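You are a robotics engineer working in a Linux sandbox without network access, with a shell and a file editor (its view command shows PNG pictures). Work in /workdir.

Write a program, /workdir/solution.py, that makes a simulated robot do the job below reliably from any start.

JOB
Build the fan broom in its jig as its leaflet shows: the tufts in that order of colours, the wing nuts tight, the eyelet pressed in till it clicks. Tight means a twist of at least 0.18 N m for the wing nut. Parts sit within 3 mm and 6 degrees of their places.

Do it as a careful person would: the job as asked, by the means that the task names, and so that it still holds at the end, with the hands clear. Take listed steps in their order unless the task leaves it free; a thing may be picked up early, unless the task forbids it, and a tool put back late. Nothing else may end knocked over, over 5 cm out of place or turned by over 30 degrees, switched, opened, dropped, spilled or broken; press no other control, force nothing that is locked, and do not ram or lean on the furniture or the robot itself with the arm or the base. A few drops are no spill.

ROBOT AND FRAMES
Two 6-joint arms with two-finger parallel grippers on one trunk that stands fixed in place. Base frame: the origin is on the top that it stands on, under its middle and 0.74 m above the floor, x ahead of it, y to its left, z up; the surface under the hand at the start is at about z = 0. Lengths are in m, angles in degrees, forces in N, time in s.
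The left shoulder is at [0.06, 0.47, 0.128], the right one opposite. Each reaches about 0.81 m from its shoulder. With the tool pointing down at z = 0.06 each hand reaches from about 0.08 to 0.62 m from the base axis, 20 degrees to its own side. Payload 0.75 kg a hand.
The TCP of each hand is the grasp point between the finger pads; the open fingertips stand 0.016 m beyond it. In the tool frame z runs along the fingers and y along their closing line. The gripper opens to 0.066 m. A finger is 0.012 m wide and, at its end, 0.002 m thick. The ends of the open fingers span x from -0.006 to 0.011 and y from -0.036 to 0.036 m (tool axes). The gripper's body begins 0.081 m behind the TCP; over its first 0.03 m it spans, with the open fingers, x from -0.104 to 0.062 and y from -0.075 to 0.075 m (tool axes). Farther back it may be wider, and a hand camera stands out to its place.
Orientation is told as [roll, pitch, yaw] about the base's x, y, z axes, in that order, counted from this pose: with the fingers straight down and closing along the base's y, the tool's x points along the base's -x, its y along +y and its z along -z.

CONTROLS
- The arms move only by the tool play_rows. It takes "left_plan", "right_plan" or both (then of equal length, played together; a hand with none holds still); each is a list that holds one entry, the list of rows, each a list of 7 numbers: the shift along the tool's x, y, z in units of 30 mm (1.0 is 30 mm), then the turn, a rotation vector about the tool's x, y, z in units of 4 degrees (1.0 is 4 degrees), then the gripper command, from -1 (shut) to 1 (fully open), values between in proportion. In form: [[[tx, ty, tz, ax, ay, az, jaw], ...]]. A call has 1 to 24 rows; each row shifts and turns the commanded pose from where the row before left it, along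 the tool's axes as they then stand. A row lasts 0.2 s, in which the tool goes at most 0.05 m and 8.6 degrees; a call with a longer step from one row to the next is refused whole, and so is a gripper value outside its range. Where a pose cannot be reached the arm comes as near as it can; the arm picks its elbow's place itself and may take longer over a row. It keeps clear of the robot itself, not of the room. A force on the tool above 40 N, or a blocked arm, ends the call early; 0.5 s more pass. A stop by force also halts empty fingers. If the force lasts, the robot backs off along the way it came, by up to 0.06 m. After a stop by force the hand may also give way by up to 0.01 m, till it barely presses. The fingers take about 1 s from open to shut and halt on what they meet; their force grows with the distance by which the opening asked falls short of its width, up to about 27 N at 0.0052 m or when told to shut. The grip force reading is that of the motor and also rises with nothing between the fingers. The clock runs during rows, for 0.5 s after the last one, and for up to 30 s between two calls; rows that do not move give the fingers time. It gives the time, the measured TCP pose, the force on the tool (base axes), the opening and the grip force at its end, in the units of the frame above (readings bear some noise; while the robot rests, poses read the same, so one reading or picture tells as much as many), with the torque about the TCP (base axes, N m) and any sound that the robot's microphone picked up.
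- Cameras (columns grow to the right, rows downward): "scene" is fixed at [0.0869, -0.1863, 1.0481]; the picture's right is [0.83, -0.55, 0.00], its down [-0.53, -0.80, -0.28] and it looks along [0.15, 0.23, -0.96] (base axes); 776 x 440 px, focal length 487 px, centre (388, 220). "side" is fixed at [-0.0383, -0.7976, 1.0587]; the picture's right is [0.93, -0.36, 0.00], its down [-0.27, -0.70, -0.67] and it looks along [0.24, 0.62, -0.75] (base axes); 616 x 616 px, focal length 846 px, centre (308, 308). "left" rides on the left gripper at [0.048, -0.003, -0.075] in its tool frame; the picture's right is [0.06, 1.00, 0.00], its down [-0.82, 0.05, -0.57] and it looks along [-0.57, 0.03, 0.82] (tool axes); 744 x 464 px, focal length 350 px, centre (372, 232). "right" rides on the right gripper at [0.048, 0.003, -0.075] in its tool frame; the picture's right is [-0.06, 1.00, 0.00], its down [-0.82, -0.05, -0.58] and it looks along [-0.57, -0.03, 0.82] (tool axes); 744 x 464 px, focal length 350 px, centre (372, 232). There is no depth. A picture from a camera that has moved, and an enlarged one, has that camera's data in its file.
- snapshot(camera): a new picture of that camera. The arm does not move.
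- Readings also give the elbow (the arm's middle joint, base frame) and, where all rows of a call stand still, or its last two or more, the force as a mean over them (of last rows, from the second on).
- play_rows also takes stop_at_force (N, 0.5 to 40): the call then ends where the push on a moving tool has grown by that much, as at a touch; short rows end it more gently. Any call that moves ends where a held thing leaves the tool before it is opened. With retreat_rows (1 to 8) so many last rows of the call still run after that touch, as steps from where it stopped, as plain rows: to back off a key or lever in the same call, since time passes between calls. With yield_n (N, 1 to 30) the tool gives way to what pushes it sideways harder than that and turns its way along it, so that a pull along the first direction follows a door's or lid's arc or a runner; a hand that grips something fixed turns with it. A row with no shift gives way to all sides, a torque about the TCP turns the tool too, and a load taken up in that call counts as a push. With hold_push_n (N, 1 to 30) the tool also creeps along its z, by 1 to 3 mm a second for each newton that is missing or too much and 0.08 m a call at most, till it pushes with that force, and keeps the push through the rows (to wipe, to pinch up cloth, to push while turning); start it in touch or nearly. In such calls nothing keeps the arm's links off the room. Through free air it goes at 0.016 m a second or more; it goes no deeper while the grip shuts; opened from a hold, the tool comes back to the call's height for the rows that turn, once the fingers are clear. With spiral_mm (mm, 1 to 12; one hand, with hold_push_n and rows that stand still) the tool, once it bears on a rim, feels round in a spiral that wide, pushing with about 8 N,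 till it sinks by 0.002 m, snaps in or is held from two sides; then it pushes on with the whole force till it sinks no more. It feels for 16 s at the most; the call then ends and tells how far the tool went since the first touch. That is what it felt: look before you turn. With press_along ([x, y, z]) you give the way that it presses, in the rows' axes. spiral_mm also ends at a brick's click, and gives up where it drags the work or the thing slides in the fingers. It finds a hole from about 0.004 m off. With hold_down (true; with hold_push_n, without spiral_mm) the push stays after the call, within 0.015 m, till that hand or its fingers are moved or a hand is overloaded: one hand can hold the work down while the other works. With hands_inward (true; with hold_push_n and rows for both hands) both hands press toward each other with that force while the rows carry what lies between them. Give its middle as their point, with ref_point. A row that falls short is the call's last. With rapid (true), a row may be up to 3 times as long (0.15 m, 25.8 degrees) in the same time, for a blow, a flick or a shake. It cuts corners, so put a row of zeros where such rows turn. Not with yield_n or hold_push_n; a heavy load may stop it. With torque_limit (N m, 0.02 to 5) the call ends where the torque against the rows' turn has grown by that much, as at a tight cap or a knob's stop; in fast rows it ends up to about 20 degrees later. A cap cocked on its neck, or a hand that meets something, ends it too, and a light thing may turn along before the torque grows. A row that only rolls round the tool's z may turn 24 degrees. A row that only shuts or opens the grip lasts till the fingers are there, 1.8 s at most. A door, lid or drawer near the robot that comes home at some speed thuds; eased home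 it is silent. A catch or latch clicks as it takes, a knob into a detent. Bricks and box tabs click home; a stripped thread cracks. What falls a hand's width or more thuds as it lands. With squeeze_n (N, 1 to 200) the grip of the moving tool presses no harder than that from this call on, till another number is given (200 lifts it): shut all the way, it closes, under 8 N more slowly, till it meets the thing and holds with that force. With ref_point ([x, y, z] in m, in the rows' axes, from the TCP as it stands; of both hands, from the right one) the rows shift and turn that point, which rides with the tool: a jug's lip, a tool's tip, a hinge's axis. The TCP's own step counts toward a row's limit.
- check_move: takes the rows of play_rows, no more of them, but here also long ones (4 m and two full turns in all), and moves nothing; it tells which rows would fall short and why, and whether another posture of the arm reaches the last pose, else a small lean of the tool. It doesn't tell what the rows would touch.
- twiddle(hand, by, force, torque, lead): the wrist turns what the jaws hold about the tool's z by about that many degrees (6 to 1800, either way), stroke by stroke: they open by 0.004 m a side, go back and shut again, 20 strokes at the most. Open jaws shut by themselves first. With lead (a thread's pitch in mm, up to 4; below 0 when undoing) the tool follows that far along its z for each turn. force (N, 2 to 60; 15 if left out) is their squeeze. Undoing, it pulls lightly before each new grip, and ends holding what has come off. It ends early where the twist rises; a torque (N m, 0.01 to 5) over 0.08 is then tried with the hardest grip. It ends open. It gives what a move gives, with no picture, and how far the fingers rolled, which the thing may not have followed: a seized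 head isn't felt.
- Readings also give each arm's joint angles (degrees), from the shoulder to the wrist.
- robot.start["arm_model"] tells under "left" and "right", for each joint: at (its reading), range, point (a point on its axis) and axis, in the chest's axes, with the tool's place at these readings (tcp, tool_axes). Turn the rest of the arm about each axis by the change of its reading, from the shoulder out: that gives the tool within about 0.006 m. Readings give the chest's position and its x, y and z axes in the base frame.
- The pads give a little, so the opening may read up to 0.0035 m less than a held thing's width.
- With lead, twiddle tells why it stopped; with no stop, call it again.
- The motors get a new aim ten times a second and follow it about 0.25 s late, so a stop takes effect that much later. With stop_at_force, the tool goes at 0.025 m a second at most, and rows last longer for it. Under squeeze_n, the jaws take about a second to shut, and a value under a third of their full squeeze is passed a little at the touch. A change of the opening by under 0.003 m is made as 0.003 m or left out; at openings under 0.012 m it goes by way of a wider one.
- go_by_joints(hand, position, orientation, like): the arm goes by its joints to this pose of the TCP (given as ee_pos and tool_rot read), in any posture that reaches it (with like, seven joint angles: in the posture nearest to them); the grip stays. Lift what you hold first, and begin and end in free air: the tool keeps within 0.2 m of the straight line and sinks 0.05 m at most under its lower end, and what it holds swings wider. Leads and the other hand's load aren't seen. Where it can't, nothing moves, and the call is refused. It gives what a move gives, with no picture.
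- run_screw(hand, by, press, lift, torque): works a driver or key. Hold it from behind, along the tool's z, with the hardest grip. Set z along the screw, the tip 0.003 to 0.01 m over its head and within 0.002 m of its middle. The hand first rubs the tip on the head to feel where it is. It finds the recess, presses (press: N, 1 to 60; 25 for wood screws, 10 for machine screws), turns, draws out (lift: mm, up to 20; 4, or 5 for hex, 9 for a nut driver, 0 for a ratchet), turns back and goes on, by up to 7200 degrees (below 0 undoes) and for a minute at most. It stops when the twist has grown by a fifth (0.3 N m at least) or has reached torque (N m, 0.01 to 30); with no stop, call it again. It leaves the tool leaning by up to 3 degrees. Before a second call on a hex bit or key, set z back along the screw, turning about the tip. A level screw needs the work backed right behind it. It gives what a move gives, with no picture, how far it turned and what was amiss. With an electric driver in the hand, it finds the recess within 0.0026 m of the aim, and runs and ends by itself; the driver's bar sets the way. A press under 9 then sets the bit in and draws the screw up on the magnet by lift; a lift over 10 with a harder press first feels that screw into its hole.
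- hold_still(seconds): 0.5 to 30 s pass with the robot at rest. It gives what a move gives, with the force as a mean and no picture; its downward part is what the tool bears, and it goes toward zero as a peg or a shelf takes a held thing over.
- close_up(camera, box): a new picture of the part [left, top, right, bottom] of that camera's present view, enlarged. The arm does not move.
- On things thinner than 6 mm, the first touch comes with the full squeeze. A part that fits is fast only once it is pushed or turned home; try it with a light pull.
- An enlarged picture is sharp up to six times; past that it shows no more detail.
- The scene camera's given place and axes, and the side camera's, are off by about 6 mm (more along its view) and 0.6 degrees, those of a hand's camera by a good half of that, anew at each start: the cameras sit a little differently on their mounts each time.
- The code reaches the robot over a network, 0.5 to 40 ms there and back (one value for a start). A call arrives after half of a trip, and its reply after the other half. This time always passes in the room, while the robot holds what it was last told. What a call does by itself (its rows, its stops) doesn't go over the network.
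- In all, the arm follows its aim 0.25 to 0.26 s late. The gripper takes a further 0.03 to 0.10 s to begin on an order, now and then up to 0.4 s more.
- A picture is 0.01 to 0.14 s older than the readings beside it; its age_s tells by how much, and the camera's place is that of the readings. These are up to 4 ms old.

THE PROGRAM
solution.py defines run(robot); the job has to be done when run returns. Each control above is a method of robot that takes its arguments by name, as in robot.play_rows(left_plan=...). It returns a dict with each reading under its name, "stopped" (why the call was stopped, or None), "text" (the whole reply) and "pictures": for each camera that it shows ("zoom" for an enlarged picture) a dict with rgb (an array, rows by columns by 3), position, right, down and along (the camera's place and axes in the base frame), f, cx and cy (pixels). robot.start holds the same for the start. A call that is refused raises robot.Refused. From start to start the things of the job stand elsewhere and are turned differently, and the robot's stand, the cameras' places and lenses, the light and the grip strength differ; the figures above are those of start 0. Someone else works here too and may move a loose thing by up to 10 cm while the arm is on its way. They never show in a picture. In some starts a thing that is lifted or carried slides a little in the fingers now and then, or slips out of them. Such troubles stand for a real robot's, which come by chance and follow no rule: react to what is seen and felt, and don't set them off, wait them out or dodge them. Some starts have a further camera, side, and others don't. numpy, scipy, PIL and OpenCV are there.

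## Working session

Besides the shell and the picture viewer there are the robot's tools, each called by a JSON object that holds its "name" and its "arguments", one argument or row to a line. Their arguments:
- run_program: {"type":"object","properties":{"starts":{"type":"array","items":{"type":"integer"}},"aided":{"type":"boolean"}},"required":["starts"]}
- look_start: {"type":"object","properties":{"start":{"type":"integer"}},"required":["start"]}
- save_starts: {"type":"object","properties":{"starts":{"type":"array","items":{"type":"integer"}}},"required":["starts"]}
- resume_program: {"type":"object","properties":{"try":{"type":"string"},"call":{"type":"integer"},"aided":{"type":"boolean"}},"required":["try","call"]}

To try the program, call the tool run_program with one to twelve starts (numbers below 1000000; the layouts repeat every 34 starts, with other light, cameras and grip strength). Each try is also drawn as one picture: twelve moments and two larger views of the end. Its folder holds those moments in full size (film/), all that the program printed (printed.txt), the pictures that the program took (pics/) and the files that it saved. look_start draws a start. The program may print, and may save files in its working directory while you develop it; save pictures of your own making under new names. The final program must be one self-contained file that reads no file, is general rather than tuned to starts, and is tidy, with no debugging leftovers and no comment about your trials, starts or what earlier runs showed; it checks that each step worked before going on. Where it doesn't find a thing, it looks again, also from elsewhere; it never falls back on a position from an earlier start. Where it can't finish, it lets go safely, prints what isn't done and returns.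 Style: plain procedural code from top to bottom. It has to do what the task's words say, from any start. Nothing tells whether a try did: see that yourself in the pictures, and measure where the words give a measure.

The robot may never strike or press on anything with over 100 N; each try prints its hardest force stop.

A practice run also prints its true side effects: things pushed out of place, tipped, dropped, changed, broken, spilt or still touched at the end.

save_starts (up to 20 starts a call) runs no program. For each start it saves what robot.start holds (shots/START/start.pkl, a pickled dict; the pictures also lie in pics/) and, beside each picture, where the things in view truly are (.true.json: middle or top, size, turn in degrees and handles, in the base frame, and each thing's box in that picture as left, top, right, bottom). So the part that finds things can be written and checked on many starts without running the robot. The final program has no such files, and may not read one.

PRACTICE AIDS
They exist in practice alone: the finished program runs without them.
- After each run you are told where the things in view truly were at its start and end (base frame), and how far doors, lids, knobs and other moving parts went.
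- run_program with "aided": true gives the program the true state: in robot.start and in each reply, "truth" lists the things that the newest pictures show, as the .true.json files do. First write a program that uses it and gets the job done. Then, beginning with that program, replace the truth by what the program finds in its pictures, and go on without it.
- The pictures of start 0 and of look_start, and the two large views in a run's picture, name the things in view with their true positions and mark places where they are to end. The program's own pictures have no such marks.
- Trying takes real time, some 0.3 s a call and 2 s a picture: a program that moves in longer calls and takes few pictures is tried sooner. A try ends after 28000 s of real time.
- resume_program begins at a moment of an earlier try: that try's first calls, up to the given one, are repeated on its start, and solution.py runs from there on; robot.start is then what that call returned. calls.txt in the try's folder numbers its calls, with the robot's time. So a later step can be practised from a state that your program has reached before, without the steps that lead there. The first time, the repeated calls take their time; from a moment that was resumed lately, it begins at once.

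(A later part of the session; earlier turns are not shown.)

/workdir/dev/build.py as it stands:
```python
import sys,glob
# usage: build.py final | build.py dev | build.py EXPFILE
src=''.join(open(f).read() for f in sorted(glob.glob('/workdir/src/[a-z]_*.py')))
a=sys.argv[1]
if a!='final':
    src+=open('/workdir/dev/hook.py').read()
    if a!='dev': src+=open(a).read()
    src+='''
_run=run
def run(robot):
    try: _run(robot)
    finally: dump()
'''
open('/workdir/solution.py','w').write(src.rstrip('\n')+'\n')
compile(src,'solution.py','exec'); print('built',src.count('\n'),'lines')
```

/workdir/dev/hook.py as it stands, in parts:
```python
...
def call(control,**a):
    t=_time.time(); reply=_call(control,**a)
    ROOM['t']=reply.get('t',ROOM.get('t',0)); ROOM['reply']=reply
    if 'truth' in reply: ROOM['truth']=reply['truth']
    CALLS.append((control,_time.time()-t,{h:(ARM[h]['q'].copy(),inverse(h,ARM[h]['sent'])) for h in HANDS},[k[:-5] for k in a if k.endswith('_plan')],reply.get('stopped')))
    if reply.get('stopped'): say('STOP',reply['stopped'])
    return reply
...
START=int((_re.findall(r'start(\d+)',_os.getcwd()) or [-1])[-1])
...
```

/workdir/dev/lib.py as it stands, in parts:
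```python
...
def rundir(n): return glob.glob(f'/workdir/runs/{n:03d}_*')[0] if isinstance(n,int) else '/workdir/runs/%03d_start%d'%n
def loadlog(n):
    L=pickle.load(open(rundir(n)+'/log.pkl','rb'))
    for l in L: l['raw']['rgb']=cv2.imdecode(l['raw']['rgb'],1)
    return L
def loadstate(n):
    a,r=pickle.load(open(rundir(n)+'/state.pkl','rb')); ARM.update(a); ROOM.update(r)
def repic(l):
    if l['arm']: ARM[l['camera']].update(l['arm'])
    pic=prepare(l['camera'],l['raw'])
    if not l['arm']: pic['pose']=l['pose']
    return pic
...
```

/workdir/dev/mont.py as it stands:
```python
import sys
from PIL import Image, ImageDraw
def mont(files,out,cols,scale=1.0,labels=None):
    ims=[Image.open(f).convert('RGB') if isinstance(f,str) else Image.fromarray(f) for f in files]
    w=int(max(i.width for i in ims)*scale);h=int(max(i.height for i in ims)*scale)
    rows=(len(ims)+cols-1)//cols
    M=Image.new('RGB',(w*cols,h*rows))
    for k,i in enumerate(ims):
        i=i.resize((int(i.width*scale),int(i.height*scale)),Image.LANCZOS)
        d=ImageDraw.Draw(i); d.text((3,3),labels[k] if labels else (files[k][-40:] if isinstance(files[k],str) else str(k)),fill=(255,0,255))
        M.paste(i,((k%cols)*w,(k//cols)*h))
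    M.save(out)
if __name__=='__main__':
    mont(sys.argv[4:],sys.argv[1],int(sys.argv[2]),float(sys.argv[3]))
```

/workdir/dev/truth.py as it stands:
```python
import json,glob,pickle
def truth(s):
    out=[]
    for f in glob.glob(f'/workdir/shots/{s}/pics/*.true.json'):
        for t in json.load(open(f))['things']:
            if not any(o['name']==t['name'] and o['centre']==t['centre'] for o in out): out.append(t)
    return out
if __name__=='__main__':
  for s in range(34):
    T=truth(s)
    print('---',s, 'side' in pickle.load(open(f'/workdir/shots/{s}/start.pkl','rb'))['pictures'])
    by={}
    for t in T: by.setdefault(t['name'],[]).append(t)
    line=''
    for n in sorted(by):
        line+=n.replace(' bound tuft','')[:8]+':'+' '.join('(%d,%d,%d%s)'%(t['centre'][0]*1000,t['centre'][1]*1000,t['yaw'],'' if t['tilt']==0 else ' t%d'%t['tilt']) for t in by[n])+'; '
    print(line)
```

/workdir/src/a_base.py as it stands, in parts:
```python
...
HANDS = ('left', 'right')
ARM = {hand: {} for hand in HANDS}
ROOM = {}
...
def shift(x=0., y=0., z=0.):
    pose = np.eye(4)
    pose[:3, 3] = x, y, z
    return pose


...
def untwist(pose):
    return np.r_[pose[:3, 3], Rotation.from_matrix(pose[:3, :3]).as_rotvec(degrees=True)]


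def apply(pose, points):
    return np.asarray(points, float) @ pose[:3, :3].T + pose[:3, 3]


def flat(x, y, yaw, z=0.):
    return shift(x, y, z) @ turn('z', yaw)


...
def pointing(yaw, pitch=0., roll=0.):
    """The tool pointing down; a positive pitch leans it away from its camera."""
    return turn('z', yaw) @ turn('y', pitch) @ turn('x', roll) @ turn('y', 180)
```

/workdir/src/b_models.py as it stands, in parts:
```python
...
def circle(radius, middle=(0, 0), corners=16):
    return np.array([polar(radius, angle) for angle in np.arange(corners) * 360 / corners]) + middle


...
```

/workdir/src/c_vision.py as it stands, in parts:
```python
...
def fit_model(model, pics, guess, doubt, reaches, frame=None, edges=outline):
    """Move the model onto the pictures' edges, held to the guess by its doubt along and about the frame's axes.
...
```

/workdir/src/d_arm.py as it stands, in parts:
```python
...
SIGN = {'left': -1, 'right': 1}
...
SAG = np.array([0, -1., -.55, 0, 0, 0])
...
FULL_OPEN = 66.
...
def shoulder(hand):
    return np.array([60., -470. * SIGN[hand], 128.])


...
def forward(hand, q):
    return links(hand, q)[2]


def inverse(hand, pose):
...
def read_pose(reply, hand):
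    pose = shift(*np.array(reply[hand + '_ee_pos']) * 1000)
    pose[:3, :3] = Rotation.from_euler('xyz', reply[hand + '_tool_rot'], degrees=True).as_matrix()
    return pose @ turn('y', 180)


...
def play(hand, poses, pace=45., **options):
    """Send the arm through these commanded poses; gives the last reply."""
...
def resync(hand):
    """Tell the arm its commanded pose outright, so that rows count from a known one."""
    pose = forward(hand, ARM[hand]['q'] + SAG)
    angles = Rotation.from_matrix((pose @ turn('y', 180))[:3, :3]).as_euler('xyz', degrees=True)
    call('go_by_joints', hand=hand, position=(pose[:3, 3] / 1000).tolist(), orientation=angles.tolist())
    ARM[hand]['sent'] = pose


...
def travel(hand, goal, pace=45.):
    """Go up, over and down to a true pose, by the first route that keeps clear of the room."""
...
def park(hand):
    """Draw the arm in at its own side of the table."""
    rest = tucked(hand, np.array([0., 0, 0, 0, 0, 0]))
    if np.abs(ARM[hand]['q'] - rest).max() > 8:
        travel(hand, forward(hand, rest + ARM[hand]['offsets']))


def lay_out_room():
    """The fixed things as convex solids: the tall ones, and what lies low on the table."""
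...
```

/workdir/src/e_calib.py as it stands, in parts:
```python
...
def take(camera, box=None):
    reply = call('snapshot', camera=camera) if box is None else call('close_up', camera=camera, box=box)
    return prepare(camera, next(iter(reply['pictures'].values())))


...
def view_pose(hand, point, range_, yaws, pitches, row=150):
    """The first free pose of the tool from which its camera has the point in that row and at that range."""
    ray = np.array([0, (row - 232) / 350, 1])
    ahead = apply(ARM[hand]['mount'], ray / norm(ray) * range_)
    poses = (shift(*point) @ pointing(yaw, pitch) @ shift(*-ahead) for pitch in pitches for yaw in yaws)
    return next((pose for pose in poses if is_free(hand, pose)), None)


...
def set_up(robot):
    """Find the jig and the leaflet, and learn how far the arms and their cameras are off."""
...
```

```bash
cd /workdir; cut -c1-170 runs/013_start8/printed.txt | head -24; echo; cut -c1-170 runs/013_start11/printed.txt | head -75
```

```text
[27 t54 p12] 8 [ 343.35 -135.6     0.56   -0.88    0.04    0.28    0.13   -0.29   -0.42   -1.67   -0.24   -0.21    5.34   -1.84   -4.33]
[27 t54 p12] choose tuft (np.float64(0.9402362655979717), 'left') 0.0
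[29 t56 p13] look tuft 0.67 61 [ 2.35  6.56 -1.62 -0.82  1.61  0.44]
[32 t58 p14] look tuft 0.63 57 [ 0.05 -0.59 -1.18 -1.75  0.28  0.18]
[33 t60 p14] down [ 1.92 -0.34  2.37]
[36 t62 p14] settled [-0.18 -0.6   0.38]
[37 t63 p14] shut 12.9 33.0 [-0.09 -0.1   0.18]
[39 t64 p15] in hand 0.83 49 [-1.11  0.28 -0.11  0.11  0.02 -0.1 ] sp [0.42 0.07 0.67 1.49 0.57 0.12]
[41 t67 p16] in hand 0.74 45 [ 0.14 -0.13  0.27  0.11 -0.64 -0.12] sp [0.46 0.08 0.76 1.49 0.63 0.15]
[41 t67 p16] jig 0.93 167 [-0.53  0.9  -0.29 -0.09 -0.03 -0.  ] sp [0.16 0.12 0.11 0.05 0.06 0.07]
[41 t67 p16] miss [-0.22 -3.6   5.51 -0.64  0.15  0.03]
[51 t74 p17] in hand 0.74 45 [-0.11 -0.01  0.18  0.08 -0.35 -0.03] sp [0.46 0.08 0.76 1.49 0.64 0.15]
[51 t74 p17] jig 0.91 120 [-0.34  1.75 -0.06 -0.14 -0.03 -0.02] sp [0.15 0.36 0.17 0.1  0.05 0.08]
[51 t74 p17] miss [ 0.14 -0.68 -0.99 -0.33  0.14 -0.11]
[52 t76 p17] desc 11.0 [ 0.53 -0.35 -1.7 ] [-0.6, 0.0, 3.4]
[53 t76 p17] desc 7.0 [ 0.64  0.07 -1.  ] [3.2, -6.5, -1.5]
[54 t77 p17] desc 3.0 [ 1.02 -1.5   2.88] [5.0, -8.1, 0.6]
[55 t78 p17] desc 0.5 [-0.02 -1.35  0.57] [3.5, -5.3, 3.0]
[58 t80 p17] at [-1.12 -0.05 -1.5 ]
[59 t80 p18] in hand 0.67 40 [-0.2  -0.02 -0.13 -0.03 -0.19  0.28] sp [0.47 0.08 0.8  1.49 0.67 0.15]
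[63 t85 p19] look tuft 0.62 56 [-0.28  2.25 -1.39 -0.52  0.49 -0.07]
[63 t85 p19] TRUTH [('green ', [0.135, 0.081, 0.007], 62.0, 0, [0.0, 0.014]), ('red bo', [0.443, 0.274, 0.007], -90.0, 0, [0.0, 0.014]), ('yellow', [0.15, 0.321, 0.007], 
[63 t85 p19] choose tuft (np.float64(1.9219231476155236), 'left') 0.0
[64 t88 p19] STOP stopped in row 15 (left hand): the arm was blocked (upper arm on something outside); the commanded pose is now the measured one

[27 t54 p12] 11 [ 336.42 -140.03    0.27   -1.01    0.07   -0.29    1.87    0.93   -0.74   -0.78   -0.09    0.22    1.64   -0.2    -3.08]
[27 t54 p12] choose clamp (np.float64(1.5169393873289954), 'right') 0.0
[29 t58 p13] look clamp 0.80 115 [-0.73  1.03 -0.13  0.16  0.24  0.28]
[35 t61 p14] look clamp 0.80 115 [ 0.25  0.21  0.09 -0.03  0.23  0.08]
[36 t63 p14] down [1.75 0.02 2.15]
[41 t67 p14] settled [ 0.51  0.37 -0.52]
[42 t68 p14] shut 55.4 32.8 [ 0.4   0.24 -0.83]
[44 t69 p15] in hand 0.82 98 [-0.15  0.2   0.23 -0.11 -0.16  0.01] sp [0.22 0.06 0.17 0.33 0.1  0.11]
[46 t73 p16] in hand 0.75 89 [-0.53 -0.02  0.01 -0.18  0.17  0.25] sp [0.31 0.06 0.18 0.37 0.11 0.14]
[46 t73 p16] jig 0.81 95 [ 0.18 -0.16 -0.17 -0.21  0.14 -0.06] sp [0.21 0.61 0.28 0.19 0.1  0.13]
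[46 t73 p16] miss [ 0.77  1.88  6.53  0.55  0.15 -0.07]
[52 t77 p17] in hand 0.78 93 [ 0.3  -0.    0.06  0.18 -0.1  -0.15] sp [0.3  0.06 0.18 0.35 0.11 0.14]
[52 t77 p17] jig 0.81 87 [ 0.13 -0.38  0.3  -0.12  0.17  0.03] sp [0.29 0.82 0.37 0.22 0.13 0.17]
[52 t77 p17] miss [-0.1  -0.15 -0.96 -0.43 -0.05 -0.05]
[53 t78 p17] desc 18.5 [0.8  1.44 2.84] [2.4, 5.7, 2.0]
[54 t79 p17] desc 14.5 [-0.29  0.66 -0.82] [0.5, -0.9, 1.3]
[55 t80 p17] desc 10.5 [-0.08  0.87  1.18] [7.0, 10.8, 0.5]
[56 t82 p17] desc 6.5 [-0.13  1.13  2.18] [3.1, 3.3, 2.3]
[57 t83 p17] desc 2.5 [0.46 0.58 0.4 ] [1.3, 3.0, 3.7]
[58 t83 p17] desc 1 [0.46 0.48 1.6 ] [-1.9, -2.7, -1.0]
[61 t86 p17] at [1.   1.03 0.59]
[62 t86 p18] in hand 0.75 89 [-0.02 -0.05 -0.12 -0.28  0.01  0.06] sp [0.21 0.06 0.18 0.34 0.1  0.11]
[66 t89 p19] look clamp 0.82 118 [ 0.71  0.93 -0.69 -0.04  0.01  0.01]
[66 t89 p19] TRUTH [('clamp ', [0.336, -0.053, 0.038], -90.0, 0, [0.034, 0.043])]
[66 t89 p19] choose washer (np.float64(2.774631940786712), 'right') 0.0
[68 t95 p20] look washer 0.73 66 [ 1.08 -0.24 -0.62  0.51 -0.14  1.19]
[71 t97 p21] look washer 0.54 52 [-0.3   0.55 -1.28 -3.22 -0.95 -0.38]
[72 t98 p21] down [1.71 0.6  1.37]
[74 t100 p21] settled [ 0.56  0.16 -0.23]
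[75 t101 p21] shut 19.900000000000002 33.2 [0.5  0.25 0.68]
[77 t102 p22] in hand 0.83 50 [-0.32 -0.26  0.55  0.2  -0.41 -0.01] sp [0.38 0.1  0.76 1.16 1.31 1.45]
[79 t106 p23] in hand 0.85 51 [-0.2   0.09  0.45 -0.71 -0.61  0.08] sp [0.36 0.11 0.75 1.16 1.31 1.45]
[79 t106 p23] jig 0.70 99 [ 0.74  0.8   0.06  0.07  0.1  -0.04] sp [0.18 0.19 0.12 0.07 0.06 0.15]
[79 t106 p23] miss [-1.83  1.34  6.52  0.52  0.64 -0.  ]
[84 t110 p24] in hand 0.87 52 [-0.1  -0.03  0.2  -0.19 -0.35  0.09] sp [0.35 0.11 0.75 1.17 1.33 1.45]
[84 t110 p24] jig 0.63 89 [0.45 0.89 0.04 0.06 0.07 0.03] sp [0.2  0.25 0.13 0.08 0.06 0.19]
[84 t110 p24] miss [ 0.11 -0.16 -0.77  0.32  0.42 -0.  ]
[85 t111 p24] desc 9.5 [1.18 1.11 1.71] [2.1, 1.1, 3.4]
[86 t112 p24] desc 5.5 [0.6  2.41 3.02] [0.3, -1.1, 6.5]
[87 t113 p24] desc 4 [0.6  2.41 4.42] [2.3, 5.0, 11.2]
[90 t116 p24] at [0.76 2.48 4.41]
[91 t116 p25] in hand 0.82 51 [-0.35  0.03  0.48 -0.82  1.14 -0.04] sp [0.35 0.12 0.76 1.15 1.28 1.45]
[95 t120 p26] look washer 0.13 12 [-0.48  0.26 -0.1  -0.69 -0.08  0.23]
[95 t120 p26] TRUTH [('washer', [0.336, -0.055, 0.052], -44.0, 61, [0.039, 0.065]), ('washer', [0.463, -0.249, 0.013], -93.0, 0, [0.012, 0.015]), ('washer', [0.462, -0.3,
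[95 t120 p26] choose washer (np.float64(2.174761447502321), 'right') 0.0
[97 t123 p27] look washer 0.79 71 [ 0.41 -0.54 -0.3   0.45  0.09  1.64]
[99 t124 p28] look washer 0.72 68 [ 0.04  0.28 -0.33 -0.13 -0.24 -0.28]
[100 t125 p28] down [1.6  0.84 1.35]
[106 t130 p28] settled [-0.48 -0.42 -0.63]
[107 t131 p28] shut 20.299999999999997 33.0 [-0.86 -0.3  -1.13]
[109 t132 p29] in hand 0.81 54 [-0.45 -0.15  1.32  0.28  3.18 -0.04] sp [0.43 0.11 0.78 1.11 1.13 1.46]
[111 t135 p30] in hand 0.79 53 [-0.09  0.06  0.34  0.21 -0.12 -0.  ] sp [0.41 0.11 0.78 1.04 1.12 1.45]
[111 t135 p30] jig 0.72 95 [ 0.11  1.88  0.5  -0.12 -0.08 -0.19] sp [0.15 0.16 0.21 0.09 0.1  0.11]
[111 t135 p30] miss [-0.47 -0.67  6.09  0.48 -0.46  0.  ]
[121 t142 p31] in hand 0.78 53 [-0.15  0.02  0.29  0.11 -0.24 -0.06] sp [0.4  0.12 0.78 1.07 1.14 1.45]
[121 t142 p31] jig 0.75 98 [ 0.6   1.4   0.75 -0.18 -0.04 -0.19] sp [0.16 0.17 0.23 0.09 0.1  0.11]
[121 t142 p31] miss [ 0.82  1.46  0.78  0.29 -0.34  0.  ]
[131 t148 p32] in hand 0.82 56 [ 0.02  0.12  0.02  0.23 -0.11  0.01] sp [0.39 0.12 0.78 1.12 1.16 1.45]
[131 t148 p32] jig 0.74 98 [ 0.11  1.85  0.16 -0.1  -0.12 -0.15] sp [0.14 0.16 0.17 0.08 0.1  0.11]
[131 t148 p32] miss [ 0.73 -0.62  1.44  0.12 -0.42  0.  ]
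[136 t152 p33] in hand 0.78 53 [-0.07 -0.11  0.08  0.17 -0.13  0.02] sp [0.39 0.12 0.78 1.09 1.15 1.45]
[136 t152 p33] jig 0.76 99 [ 0.02  1.88  0.35 -0.1  -0.11 -0.18] sp [0.15 0.16 0.18 0.08 0.1  0.11]
[136 t152 p33] miss [ 0.17 -0.18 -0.02  0.   -0.24  0.  ]
[137 t153 p33] desc 9.5 [0.42 0.85 1.8 ] [0.0, 1.2, 3.7]
[138 t154 p33] desc 5.5 [0.14 0.54 2.1 ] [-0.1, 1.8, 3.5]
[139 t155 p33] desc 4 [-0.25  0.23  2.11] [1.9, 1.8, 4.3]
[140 t156 p33] at [-0.47 -0.03  0.61]
[141 t156 p34] in hand 0.76 50 [-0.26 -0.26  0.31  0.04 -1.01  0.02] sp [0.38 0.12 0.77 1.08 1.2  1.45]
[145 t160 p35] look washer 0.62 60 [ 0.46 -0.05 -3.04 -3.93 -1.66  1.  ]
[145 t160 p35] TRUTH [('washer', [0.336, -0.055, 0.052], -44.0, 61, [0.039, 0.065]), ('washer', [0.253, -0.064, 0.044], -60.0, 0, [0.043, 0.045]), ('washer', [0.462, -0.3
[145 t160 p35] real 137 s, in calls 129 s
```

View /workdir/runs/013_start8/film.png

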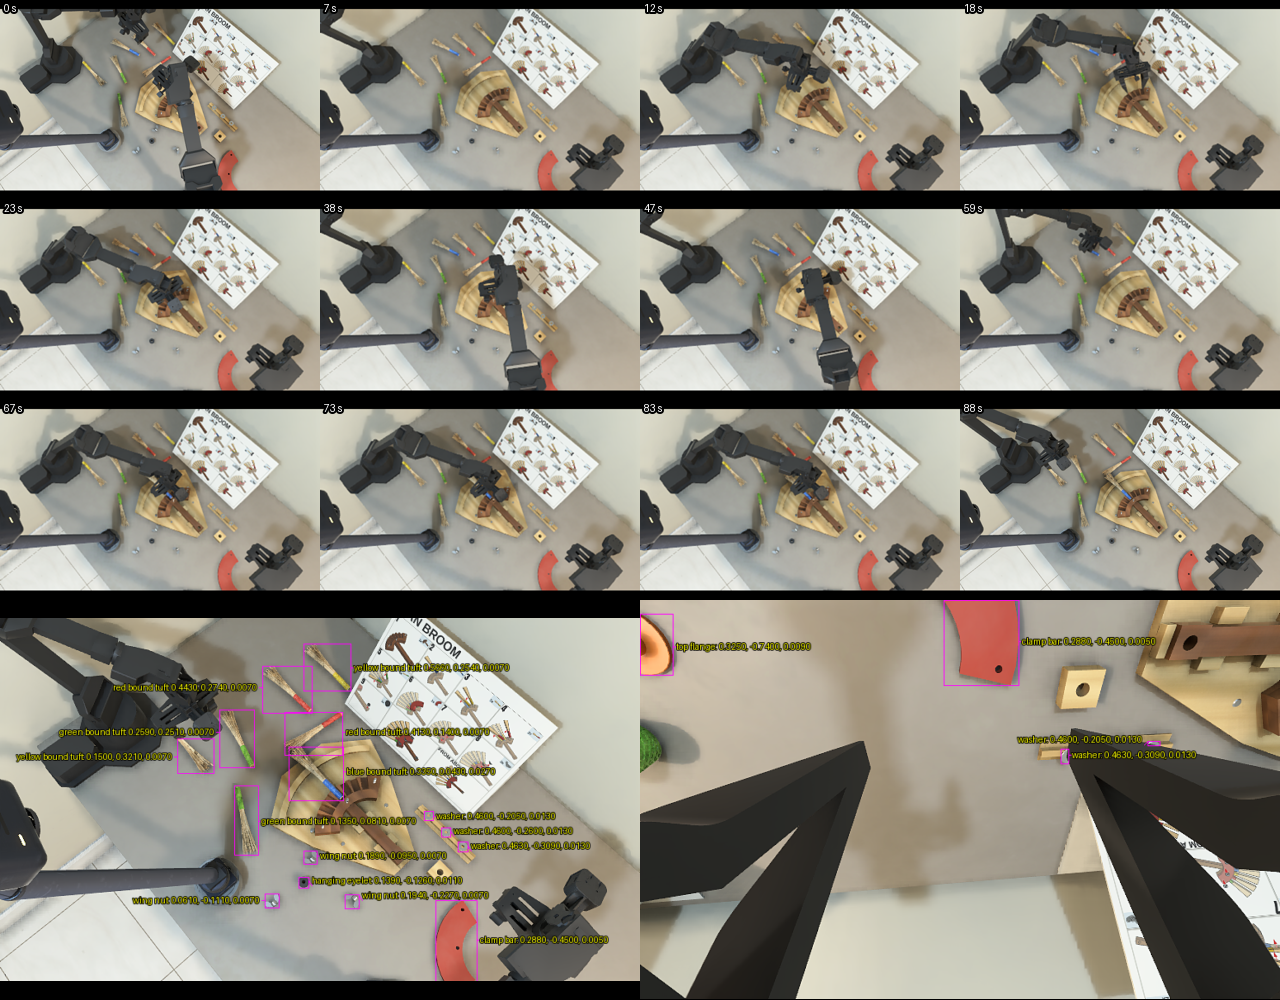

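```bash
cd /workdir; cat > /tmp/sag.py <<'E'
exec(open('/workdir/dev/lib.py').read())
C=pickle.load(open(rundir((13,11))+'/calls.pkl','rb'))
h='right'; prev=None
for i,c in enumerate(C):
    q,s=c[2][h]
    if h in c[3] and 99<i<140:
        print(i+1,' | '.join('%5.2f %5.2f>%5.2f'%(s[j]-prev[j],q[j]-prev[j],s[j]-q[j]) for j in range(5)), q[1:3].round(0))
    prev=q
E
python3 /tmp/sag.py
```

```text
101 -0.05 -0.02>-0.03 | -0.10  0.29>-0.39 |  0.39  0.27> 0.12 |  0.09 -0.00> 0.10 | -0.79 -0.71>-0.08 [29. 89.]
102  0.04 -0.00> 0.05 | -1.79 -0.05>-1.74 |  0.12  0.13>-0.01 |  0.11  0.08> 0.03 |  0.32  0.14> 0.18 [29. 89.]
103  0.07  0.02> 0.06 | -1.74  0.00>-1.74 | -0.01 -0.02> 0.02 | -0.09 -0.08>-0.01 | -0.07  0.09>-0.16 [29. 89.]
104 -0.02  0.00>-0.02 | -1.74 -0.01>-1.73 |  0.02 -0.01> 0.02 |  0.11  0.00> 0.11 | -0.32  0.02>-0.33 [29. 89.]
105 -0.02  0.00>-0.02 | -1.73 -0.01>-1.72 |  0.13 -0.01> 0.13 |  0.11  0.00> 0.11 | -0.33  0.02>-0.35 [29. 89.]
106 -0.02 -0.00>-0.02 | -1.61 -0.02>-1.59 |  0.24  0.36>-0.12 |  0.11 -0.00> 0.11 | -0.35 -0.20>-0.15 [28. 89.]
107 -0.02  0.00>-0.02 | -1.59 -0.05>-1.54 | -0.12  0.19>-0.31 |  0.11  0.08> 0.03 | -0.15 -0.22> 0.07 [28. 89.]
108  0.00  0.01>-0.01 | -3.40 -1.72>-1.68 | -2.25 -1.20>-1.05 | -0.01  0.03>-0.04 |  3.25  2.92> 0.33 [27. 88.]
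110 34.66 34.65> 0.01 | -5.87 -5.73>-0.15 |  1.97  2.13>-0.16 |  2.32  2.38>-0.06 |  1.31  1.37>-0.05 [21. 90.]
112  0.23 -0.04> 0.27 |  0.68  0.85>-0.16 | -1.23 -0.32>-0.92 | -0.29 -0.26>-0.03 | -0.01 -0.08> 0.07 [22. 90.]
113  0.27  0.08> 0.19 | -0.16  0.29>-0.46 | -0.64 -0.15>-0.48 |  0.24 -0.03> 0.27 |  0.22  0.36>-0.14 [22. 90.]
114  0.19  0.05> 0.15 | -1.86 -0.17>-1.69 | -0.06  0.03>-0.10 |  0.27  0.26> 0.02 | -0.48 -0.32>-0.17 [22. 90.]
115  0.15  0.01> 0.14 | -0.76 -0.04>-0.73 | -0.10  0.02>-0.11 | -0.28 -0.08>-0.21 |  0.10 -0.04> 0.14 [22. 90.]
116  0.10 -0.01> 0.11 | -0.25  0.20>-0.46 | -0.11  0.01>-0.13 | -0.14 -0.25> 0.11 |  0.23  0.38>-0.15 [22. 90.]
117  0.15  0.01> 0.14 | -1.86 -0.06>-1.79 | -0.16  0.13>-0.28 |  0.34  0.19> 0.15 | -0.50 -0.44>-0.06 [22. 90.]
118  0.12  0.01> 0.11 | -1.79 -0.03>-1.77 | -0.84 -0.43>-0.41 |  0.00  0.01>-0.01 |  0.34  0.60>-0.26 [22. 89.]
119  0.06  0.01> 0.05 | -1.77  0.02>-1.79 |  0.18 -0.05> 0.22 | -0.03 -0.03> 0.00 | -0.66 -0.26>-0.40 [22. 89.]
120  0.00  0.01>-0.00 | -1.79 -0.06>-1.73 |  0.33  0.11> 0.22 |  0.05  0.00> 0.05 | -0.40 -0.05>-0.35 [22. 90.]
122 -0.19 -0.00>-0.19 | -0.22 -0.10>-0.12 | -0.43  0.19>-0.62 | -0.17 -0.01>-0.16 |  0.54  0.55>-0.01 [22. 90.]
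123 -0.19  0.01>-0.19 | -0.12  0.30>-0.41 | -1.07 -0.47>-0.60 | -0.15 -0.08>-0.07 | -0.41  0.12>-0.53 [22. 89.]
124 -0.23 -0.13>-0.11 | -1.81 -0.05>-1.77 |  0.10  0.02> 0.08 |  0.06  0.05> 0.00 | -0.53 -0.19>-0.34 [22. 89.]
125  0.17 -0.01> 0.18 | -1.77 -0.14>-1.63 |  0.19  0.28>-0.09 | -0.08  0.07>-0.15 | -0.34 -0.22>-0.11 [22. 90.]
126  0.18  0.04> 0.14 | -0.23  0.03>-0.25 | -0.55  0.04>-0.58 | -0.25 -0.30> 0.04 |  0.26  0.11> 0.16 [22. 90.]
127  0.11  0.02> 0.09 | -0.25  0.26>-0.51 | -0.74 -0.40>-0.34 |  0.34  0.16> 0.18 | -0.05  0.26>-0.32 [22. 89.]
128 -0.02  0.00>-0.02 | -1.91 -0.03>-1.89 |  0.16  0.04> 0.12 |  0.07  0.08>-0.01 | -0.48 -0.09>-0.39 [22. 89.]
129 -0.02 -0.02>-0.00 | -2.10 -0.32>-1.78 |  0.22  0.15> 0.08 | -0.13 -0.26> 0.13 | -0.39 -0.02>-0.37 [22. 89.]
130  0.08 -0.00> 0.08 | -0.17 -0.02>-0.14 | -0.03  0.25>-0.27 |  0.36  0.14> 0.22 | -0.37 -0.38> 0.00 [22. 90.]
132  0.17  0.01> 0.16 |  0.03  0.30>-0.27 | -1.14 -0.41>-0.73 |  0.29  0.13> 0.16 |  0.53  0.60>-0.07 [22. 89.]
133  0.16  0.06> 0.10 | -0.33  0.02>-0.35 | -0.03  0.18>-0.21 |  0.03  0.05>-0.03 | -0.47 -0.42>-0.05 [22. 89.]
134 -0.12 -0.03>-0.09 | -0.75 -0.03>-0.72 | -0.59  0.09>-0.68 | -0.10 -0.05>-0.05 |  0.35  0.16> 0.19 [22. 90.]
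135  0.05  0.04> 0.02 | -0.26  0.01>-0.27 | -1.00 -0.10>-0.90 |  0.02 -0.09> 0.11 | -0.04  0.02>-0.06 [22. 89.]
137 -0.09 -0.07>-0.01 |  0.22  0.45>-0.23 |  0.09  0.03> 0.06 |  0.24  0.24>-0.01 | -0.81 -0.43>-0.37 [23. 89.]
138  0.10  0.02> 0.08 |  0.06  0.20>-0.13 |  0.41  0.44>-0.03 | -0.11  0.00>-0.11 | -1.02 -0.64>-0.37 [23. 90.]
139  0.07  0.03> 0.04 | -0.02  0.03>-0.06 |  0.09  0.26>-0.16 | -0.13  0.00>-0.13 | -0.62 -0.29>-0.33 [23. 90.]
140 -0.05  0.03>-0.09 | -0.06  0.20>-0.25 | -0.35 -0.01>-0.34 | -0.19 -0.05>-0.13 | -0.33  0.03>-0.36 [23. 90.]
```

```bash
cd /workdir; python3 - <<'E'
p='dev/hook.py'; s=open(p).read()
s=s.replace("reply.get('stopped')))\n","reply.get('stopped'),{h:reply.get(h+'_contact_force',[0]*3)+reply.get(h+'_ft_torque',[0]*3) for h in HANDS},ROOM.get('tag')))\n",1)
open(p,'w').write(s)
E
cat > exp/ident.py <<'E'
def run(robot):
    ROOM.update(robot=robot, jig=flat(360, -90, 0), leaflet=shift(150, 95)); lay_out_room()
    for hand in HANDS:
        pose = read_pose(robot.start, hand)
        ARM[hand].update({'q': inverse(hand, pose), 'sent': pose, 'offsets': np.zeros(6),'jaw': FULL_OPEN, 'width': FULL_OPEN, 'load': np.zeros((0, 4))})
    for h in HANDS: resync(h); park(h)
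    rng=np.random.default_rng(START); h='right' if START%2 else 'left'
    for r,b in ((480,50),(300,30),(560,55)):
        pose=flat(*shoulder(h)[:2],b*SIGN[h],110)@shift(r)@pointing(20)
        ROOM['tag']='go'; travel(h,pose); q0=ARM[h]['q'].copy()
        ROOM['tag']='mid'
        for k in range(8): play(h,[forward(h,ARM[h]['q']+SAG)])
        ROOM['tag']='rand'
        for k in range(40):
            q=ARM[h]['q']
            play(h,[forward(h,q+SAG+rng.uniform(-1.6,1.6,6)*np.array([.2,.8,.5,.3,.35,.4])+(q0-q)*.3)])
        ROOM['tag']='sh'
        for k in range(8):
            play(h,[forward(h,ARM[h]['q']+SAG+np.array([0,1,0,0,0,0])*(1.1 if k%4<2 else -1.1))])
E
python3 dev/build.py exp/ident.py
```

```text
built 1117 lines
```

{"name": "run_program", "arguments": {
  "starts": [11,8]
}}

```text
start 11: the program ran to its end; ended at 138 s after 175 calls; force stops 0; side effects: none; picture: runs/014_start11/film.png
truly, at the start (base frame, m): green bound tuft middle [0.284, 0.243, 0.007], turned -90.0 degrees; red bound tuft middle [0.392, 0.189, 0.007], turned 132.0 degrees; yellow bound tuft middle [0.171, 0.286, 0.007], turned -92.0 degrees; blue bound tuft middle [0.057, 0.175, 0.007], turned 54.0 degrees; yellow bound tuft middle [0.578, 0.338, 0.007], turned 6.0 degrees; red bound tuft middle [0.226, 0.267, 0.007], turned -89.0 degrees; green bound tuft middle [0.187, -0.144, 0.007], turned 93.0 degrees; clamp bar middle [0.271, -0.377, 0.005], turned 177.0 degrees; washer middle [0.46, -0.205, 0.013], turned -90.0 degrees; washer middle [0.463, -0.249, 0.013], turned -93.0 degrees; washer middle [0.462, -0.3, 0.013], turned -94.0 degrees; wing nut middle [0.209, 0.089, 0.007], turned 138.0 degrees; wing nut middle [0.366, -0.279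, 0.007], turned 173.0 degrees; wing nut middle [0.12, -0.267, 0.007], turned -101.0 degrees; hanging eyelet middle [0.401, -0.428, 0.011], turned -120.0 degrees; broom stock middle [0.335, -0.125, 0.033], turned -90.0 degrees
truly, at the end (base frame, m): green bound tuft middle [0.284, 0.243, 0.007], turned -90.0 degrees; red bound tuft middle [0.392, 0.189, 0.007], turned 132.0 degrees; yellow bound tuft middle [0.171, 0.286, 0.007], turned -92.0 degrees; blue bound tuft middle [0.057, 0.175, 0.007], turned 54.0 degrees; yellow bound tuft middle [0.578, 0.338, 0.007], turned 6.0 degrees; red bound tuft middle [0.226, 0.267, 0.007], turned -89.0 degrees; green bound tuft middle [0.187, -0.144, 0.007], turned 93.0 degrees; clamp bar middle [0.271, -0.377, 0.005], turned 177.0 degrees; washer middle [0.46, -0.205, 0.013], turned -90.0 degrees; washer middle [0.463, -0.249, 0.013], turned -93.0 degrees; washer middle [0.462, -0.3, 0.013], turned -94.0 degrees; wing nut middle [0.209, 0.089, 0.007], turned 138.0 degrees; wing nut middle [0.366, -0.279, 0.007], turned 173.0 degrees; wing nut middle [0.12, -0.267, 0.007], turned -101.0 degrees; hanging eyelet middle [0.401, -0.428, 0.011], turned -120.0 degrees; broom stock middle [0.335, -0.125, 0.033], turned -90.0 degrees
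[175 t138 p0] real 60 s, in calls 59 s

start 8: the program ran to its end; ended at 139 s after 175 calls; force stops 0; side effects: none; picture: runs/014_start8/film.png
truly, at the start (base frame, m): green bound tuft middle [0.135, 0.081, 0.007], turned 62.0 degrees; red bound tuft middle [0.443, 0.274, 0.007], turned -90.0 degrees; yellow bound tuft middle [0.15, 0.321, 0.007], turned 90.0 degrees; blue bound tuft middle [0.361, 0.325, 0.007], turned -74.0 degrees; yellow bound tuft middle [0.566, 0.254, 0.007], turned -94.0 degrees; red bound tuft middle [0.413, 0.14, 0.007], turned -5.0 degrees; green bound tuft middle [0.259, 0.251, 0.007], turned -106.0 degrees; clamp bar middle [0.288, -0.45, 0.005], turned -50.0 degrees; washer middle [0.46, -0.205, 0.013], turned -90.0 degrees; washer middle [0.46, -0.26, 0.013], turned -90.0 degrees; washer middle [0.463, -0.309, 0.013], turned -89.0 degrees; wing nut middle [0.061, -0.111, 0.007], turned 177.0 degrees; wing nut middle [0.189, -0.095, 0.007], turned -177.0 degrees; wing nut middle [0.194, -0.227, 0.007], turned -87.0 degrees; hanging eyelet middle [0.139, -0.126, 0.011], turned 72.0 degrees; broom stock middle [0.335, -0.125, 0.033], turned -90.0 degrees
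truly, at the end (base frame, m): green bound tuft middle [0.135, 0.081, 0.007], turned 62.0 degrees; red bound tuft middle [0.443, 0.274, 0.007], turned -90.0 degrees; yellow bound tuft middle [0.15, 0.321, 0.007], turned 90.0 degrees; blue bound tuft middle [0.361, 0.325, 0.007], turned -74.0 degrees; yellow bound tuft middle [0.566, 0.254, 0.007], turned -94.0 degrees; red bound tuft middle [0.413, 0.14, 0.007], turned -5.0 degrees; green bound tuft middle [0.259, 0.251, 0.007], turned -106.0 degrees; clamp bar middle [0.288, -0.45, 0.005], turned -50.0 degrees; washer middle [0.46, -0.205, 0.013], turned -90.0 degrees; washer middle [0.46, -0.26, 0.013], turned -90.0 degrees; washer middle [0.463, -0.309, 0.013], turned -89.0 degrees; wing nut middle [0.061, -0.111, 0.007], turned 177.0 degrees; wing nut middle [0.189, -0.095, 0.007], turned -177.0 degrees; wing nut middle [0.194, -0.227, 0.007], turned -87.0 degrees; hanging eyelet middle [0.139, -0.126, 0.011], turned 72.0 degrees; broom stock middle [0.335, -0.125, 0.033], turned -90.0 degrees
[175 t139 p0] real 61 s, in calls 61 s
```

```bash
cd /workdir; cat >> dev/lib.py <<'E'
def scatter(series,w=300,h=240,title='',lim=None):
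    im=np.full((h,w,3),255,np.uint8); X=np.concatenate([s[0] for s in series]); Y=np.concatenate([s[1] for s in series])
    x0,x1,y0,y1=lim or (X.min(),X.max()+1e-9,Y.min(),Y.max()+1e-9)
    f=lambda x,y:(int(8+(x-x0)/(x1-x0)*(w-16)),int(h-8-(y-y0)/(y1-y0)*(h-16)))
    cv2.line(im,f(x0,0),f(x1,0),(200,200,200)); cv2.line(im,f(0,y0),f(0,y1),(200,200,200))
    for (xs,ys),c in zip(series,[(220,0,0),(0,150,0),(0,0,220),(0,0,0),(200,120,0),(150,0,150)]*5):
        for x,y in zip(xs,ys): cv2.circle(im,f(x,y),2,c,-1)
    cv2.putText(im,title+' x%.2f..%.2f y%.2f..%.2f'%(x0,x1,y0,y1),(2,10),0,.35,(0,0,0)); cv2.rectangle(im,(0,0),(w-1,h-1),(0,0,0))
    return im
E
cat > /tmp/id.py <<'E'
exec(open('/workdir/dev/lib.py').read())
def jac(h,q):
    T=forward(h,q); J=[]
    for j in range(6):
        d=forward(h,q+np.eye(6)[j]*1e-3); J.append(np.r_[(d[:3,3]-T[:3,3])/1000,np.radians(untwist(d@inv(T))[3:])]/np.radians(1e-3))
    return np.array(J)
rows=[]
for s,h in ((11,'right'),(8,'left')):
    C=pickle.load(open(rundir((14,s))+'/calls.pkl','rb')); D=[]; post=-1; prev=None
    for c in C:
        q,sent=c[2][h]
        if c[6]=='go' and (not D or D[-1][1]!='go'): post+=1
        if c[6]: D.append((post,c[6],sent-prev,q-prev,sent-q,jac(h,q)@np.array(c[5][h]),q))
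        prev=q
    for d in D:
        if d[1] in('mid','sh') and d[0]==0: print(d[1],d[3],d[4])
    rows.append(np.hstack([scatter([(np.array([d[2][j] for d in D if d[0]==p and d[1]!='go']),np.array([d[3][j] for d in D if d[0]==p and d[1]!='go'])) for p in range(3)],260,240,'j%d'%j) for j in range(6)]))
    rows.append(np.hstack([scatter([(np.array([d[4][j] for d in D if d[0]==p and d[1]!='go']),np.array([d[5][j] for d in D if d[0]==p and d[1]!='go'])) for p in range(3)],260,240,'tau%d'%j) for j in range(6)]))
cv2.imwrite('viz/a.png',np.vstack(rows)[...,::-1])
E
python3 /tmp/id.py
```

```text
mid [ 0.    0.03 -0.13 -0.06 -0.03  0.11] [-0.   -1.03 -0.42  0.06  0.03 -0.11]
mid [-0.04 -0.04  0.04  0.1   0.03 -0.16] [ 0.04 -0.96 -0.59 -0.1  -0.03  0.16]
mid [-0.    0.02 -0.06 -0.    0.04 -0.  ] [ 0.   -1.02 -0.49 -0.   -0.04  0.  ]
mid [ 0.03 -0.02 -0.01 -0.1  -0.01  0.05] [-0.03 -0.98 -0.54  0.1   0.01 -0.05]
mid [ 0.01  0.01 -0.04  0.    0.03  0.01] [-0.01 -1.01 -0.51 -0.   -0.03 -0.01]
mid [ 0.   0.  -0.  -0.   0.   0.1] [-0.   -1.   -0.55  0.   -0.   -0.1 ]
mid [ 0.01  0.02 -0.   -0.   -0.02  0.01] [-0.01 -1.02 -0.55  0.    0.02 -0.01]
mid [ 0.   -0.   -0.01  0.    0.02 -0.  ] [ 0.   -1.   -0.54 -0.   -0.02  0.  ]
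sh [ 0.04  0.51 -0.13 -0.14 -0.    0.07] [-0.04 -0.41 -0.42  0.14  0.   -0.07]
sh [ 0.01  0.54  0.11 -0.08 -0.14  0.03] [-0.01 -0.44 -0.66  0.08  0.14 -0.03]
sh [-0.02  0.02 -0.09 -0.04  0.16 -0.01] [ 0.02 -2.12 -0.46  0.04 -0.16  0.01]
sh [-0.   -0.28  0.02 -0.05 -0.19  0.  ] [ 0.   -1.82 -0.57  0.05  0.19 -0.  ]
sh [-0.01  0.42 -0.14  0.02 -0.05 -0.01] [ 0.01 -0.32 -0.41 -0.02  0.05  0.01]
sh [-0.02  0.61  0.17  0.11 -0.2  -0.04] [ 0.02 -0.51 -0.72 -0.11  0.2   0.04]
sh [ 0.03  0.01 -0.07 -0.13  0.12  0.06] [-0.03 -2.11 -0.48  0.13 -0.12 -0.06]
sh [-0.01 -0.04 -0.13  0.04  0.08 -0.02] [ 0.01 -2.06 -0.42 -0.04 -0.08  0.02]
mid [ 0.07  0.09 -0.19 -0.06  0.23  0.39] [-0.07 -1.09 -0.36  0.06 -0.23 -0.39]
mid [ 0.01  0.01 -0.04 -0.    0.03  0.01] [-0.01 -1.01 -0.51 -0.   -0.03 -0.01]
mid [ 0.01 -0.07  0.1  -0.04 -0.12 -0.08] [-0.01 -0.93 -0.65  0.04  0.12  0.08]
mid [ 0.01  0.01 -0.04 -0.    0.03  0.01] [-0.01 -1.01 -0.51  0.   -0.03 -0.01]
mid [-0.01  0.01 -0.03  0.    0.03 -0.01] [ 0.01 -1.01 -0.52 -0.   -0.03  0.01]
mid [-0.01  0.01 -0.02  0.    0.01 -0.01] [ 0.01 -1.01 -0.53 -0.   -0.01  0.01]
mid [ 0.01  0.01 -0.04 -0.    0.03  0.01] [-0.01 -1.01 -0.51  0.   -0.03 -0.01]
mid [0. 0. 0. 0. 0. 0.] [-0.   -1.   -0.55  0.    0.    0.  ]
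sh [-0.    0.16  0.1  -0.   -0.27  0.09] [ 0.   -0.06 -0.65  0.    0.27 -0.09]
sh [ 0.01  0.3  -0.02  0.01  0.04  0.01] [-0.01 -0.2  -0.53 -0.01 -0.04 -0.01]
sh [ 0.   -0.07  0.04 -0.    0.03  0.  ] [-0.   -2.03 -0.59  0.   -0.03 -0.  ]
sh [-0.01 -0.   -0.07 -0.    0.08 -0.01] [ 0.01 -2.1  -0.48  0.   -0.08  0.01]
sh [ 0.02  0.25  0.06 -0.02 -0.09  0.02] [-0.02 -0.15 -0.61  0.02  0.09 -0.02]
sh [-0.02  0.37 -0.07  0.01  0.01 -0.03] [ 0.02 -0.27 -0.48 -0.01 -0.01  0.03]
sh [-0.02 -0.18 -0.11  0.06  0.16 -0.04] [ 0.02 -1.92 -0.44 -0.06 -0.16  0.04]
sh [ 0.01 -0.32  0.17 -0.01 -0.17  0.02] [-0.01 -1.78 -0.72  0.01  0.17 -0.02]
```

View /workdir/viz/a.png

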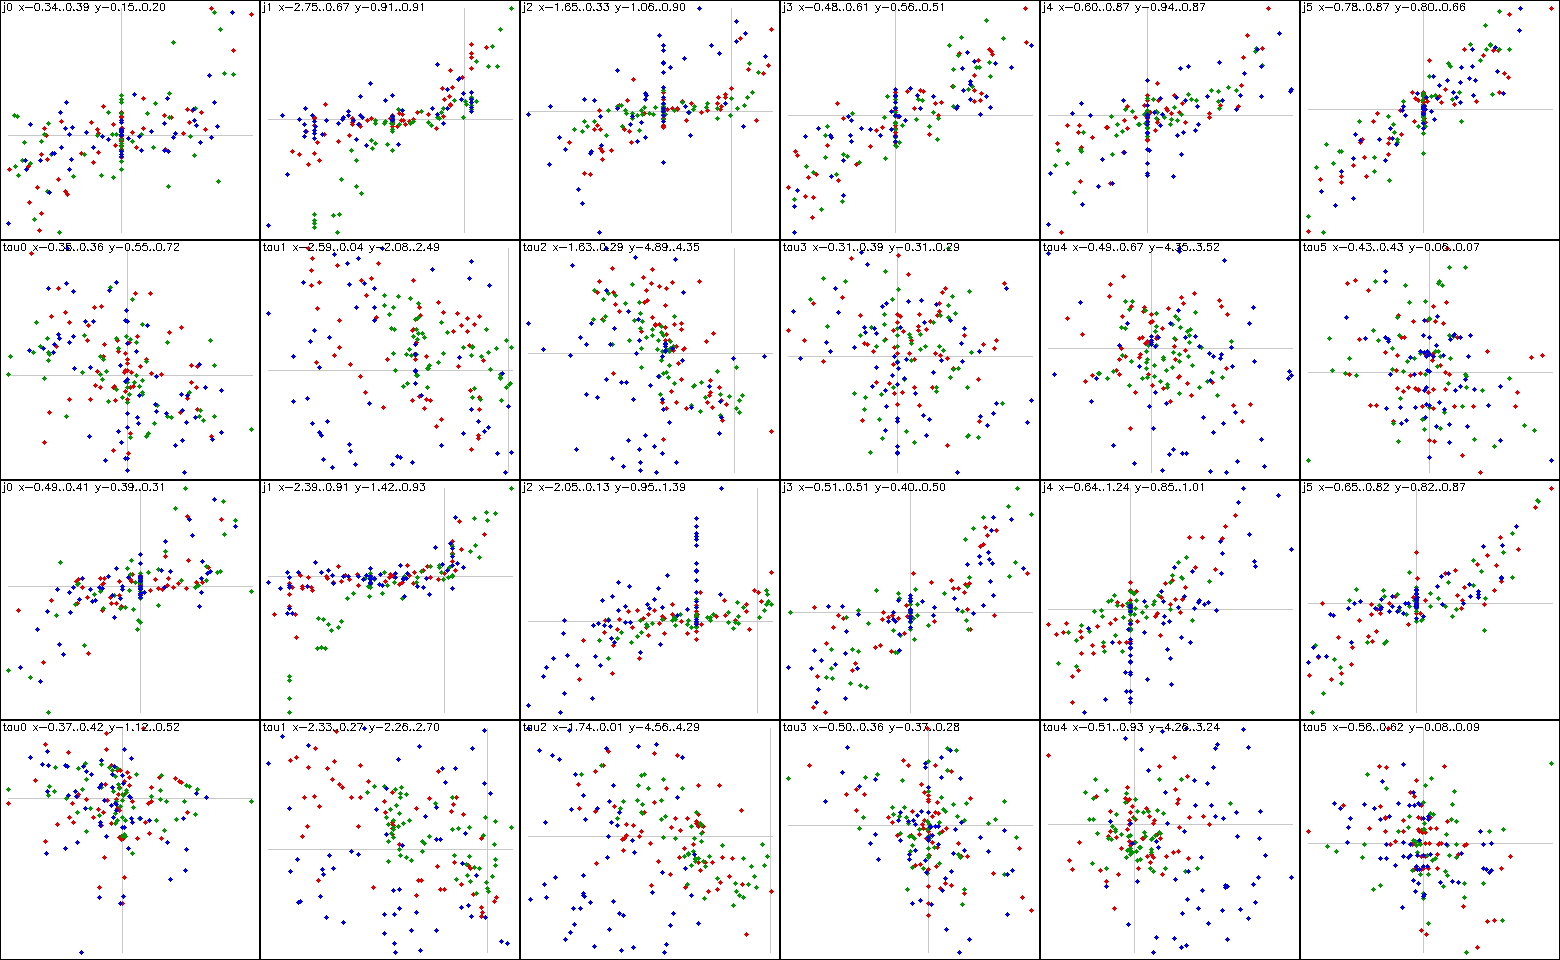

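```bash
cd /workdir; cat > /tmp/id2.py <<'E'
exec(open('/workdir/dev/lib.py').read())
L=loadlog((13,11)); loadstate((13,11))
for l in L[:36]:
    if l['arm']:
        pic=repic(l); h=l['camera']; print(pic['q']-l['arm']['q'], untwist(inv(forward(h,pic['q']))@forward(h,l['arm']['q'])), l['arm']['q'][2].round(), l['raw'].get('age_s'))
print({k:v for k,v in L[20]['raw'].items() if k!='rgb'})
E
python3 /tmp/id2.py | tail -22; sed -n 100,104p runs/014_start11/calls.txt | cut -c1-600
```

```text
[ 0.06  0.09 -0.08  0.09  0.1   0.  ] [-0.45  0.18 -0.08 -0.13 -0.01  0.  ] 138.0 0.047
[-0.    0.04 -0.1  -0.02  0.06 -0.05] [ 0.19 -0.15  0.17 -0.    0.02  0.05] 66.0 0.048
[ 0.01  0.14 -0.32 -0.03  0.27  0.05] [ 0.23 -0.35  0.4  -0.09 -0.02 -0.04] 67.0 0.042
[ 0.05  0.05 -0.11 -0.06  0.12  0.06] [-0.17 -0.17  0.08 -0.08  0.02 -0.  ] 69.0 0.044
[ 0.04  0.04 -0.04 -0.06  0.01  0.07] [-0.04 -0.17 -0.12 -0.04  0.05 -0.03] 63.0 0.037
[ 0.01 -0.01  0.06  0.06 -0.22 -0.03] [ 0.5   0.32 -0.18 -0.14  0.12  0.03] 79.0 0.041
[-0.04 -0.09  0.18  0.07 -0.29 -0.06] [-0.01  0.21 -0.09 -0.17  0.14  0.  ] 82.0 0.028
[-0.01 -0.04  0.01  0.1  -0.12 -0.03] [ 0.4   0.29  0.31 -0.1   0.15 -0.01] 80.0 0.043
[ 0.   -0.11  0.18  0.   -0.29 -0.03] [ 0.11  0.22  0.07 -0.22  0.06  0.04] 73.0 0.039
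[-0.02 -0.07  0.14  0.02 -0.3  -0.07] [ 0.04  0.45 -0.07 -0.22  0.08  0.05] 73.0 0.025
[-0.03 -0.03  0.04  0.05 -0.19 -0.03] [ 0.05  0.51  0.06 -0.16  0.1  -0.01] 74.0 0.052
[-0.03 -0.1   0.17  0.09 -0.26 -0.04] [ 0.08  0.18  0.   -0.16  0.13 -0.01] 69.0 0.037
[-0.02 -0.08  0.11  0.03 -0.2  -0.04] [ 0.1   0.18  0.14 -0.1   0.15  0.02] 85.0 0.039
[ 0.02 -0.09  0.16 -0.03 -0.31 -0.06] [ 0.28  0.15 -0.05 -0.18  0.15  0.09] 88.0 0.027
[-0.03 -0.07  0.13  0.02 -0.24  0.01] [ 0.04  0.22 -0.03 -0.11  0.14 -0.05] 88.0 0.045
[ 0.03 -0.04  0.1  -0.04 -0.29  0.05] [ 0.44  0.26 -0.12 -0.18  0.16 -0.01] 90.0 0.027
[-0.02 -0.1   0.13 -0.03 -0.24  0.01] [ 0.04  0.33  0.14 -0.15  0.14 -0.02] 90.0 0.043
[ 0.02 -0.07  0.1  -0.05 -0.25  0.03] [ 0.31  0.26  0.05 -0.18  0.14  0.02] 90.0 0.049
[-0.   -0.05  0.06  0.02 -0.2  -0.04] [ 0.36  0.27  0.08 -0.11  0.16  0.03] 89.0 0.031
[-0.01 -0.07  0.11 -0.   -0.27 -0.03] [ 0.23  0.34 -0.   -0.14  0.17  0.02] 90.0 0.029
[ 0.02 -0.03  0.01 -0.04 -0.17 -0.02] [ 0.41  0.37  0.17 -0.15  0.12  0.05] 86.0 0.05
{'position': array([ 0.47, -0.25,  0.12]), 'right': array([-0.98, -0.2 , -0.02]), 'down': array([-0.17,  0.81,  0.56]), 'along': array([-0.1 ,  0.55, -0.83]), 'f': 1399.8, 'cx': 372.0, 'cy': 528.0, 'age_s': 0.028}
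100 81.0 s play_rows
101 81.7 s play_rows
102 82.5 s play_rows
103 83.2 s play_rows
104 83.9 s play_rows
```

```bash
cd /workdir; cat > exp/ident.py <<'E'
def run(robot):
    ROOM['tag']='setup'; set_up(robot)
    rng=np.random.default_rng(START); h='right'
    pose=view_pose(h,apply(ROOM['jig'],[0,70,30]),150,[30],[0]); travel(h,pose)
    ROOM['tag']='id'; seen=ROOM['jig']
    for k in range(36):
        q=ARM[h]['q']
        r=play(h,[forward(h,q+SAG+rng.uniform(-1,1,6)*np.array([.2,.8,.5,.3,.35,.4])*(.3 if k<18 else 1.5))])
        pic=take(h)
        seen=fit_model(ROOM['model'],[pic],seen,(5,5,5,2,2,2),(12,6,3,3))[0]
        true=ROOM['jig']@inv(seen)@pic['pose']@inv(ARM[h]['mount'])
        pic['note'].update(true=true,q=ARM[h]['q'].copy(),qp=pic['q'],ja=r[h+'_joint angles'],sent=ARM[h]['sent'],text=r['text'])
E
python3 dev/build.py exp/ident.py
```

```text
built 1110 lines
```

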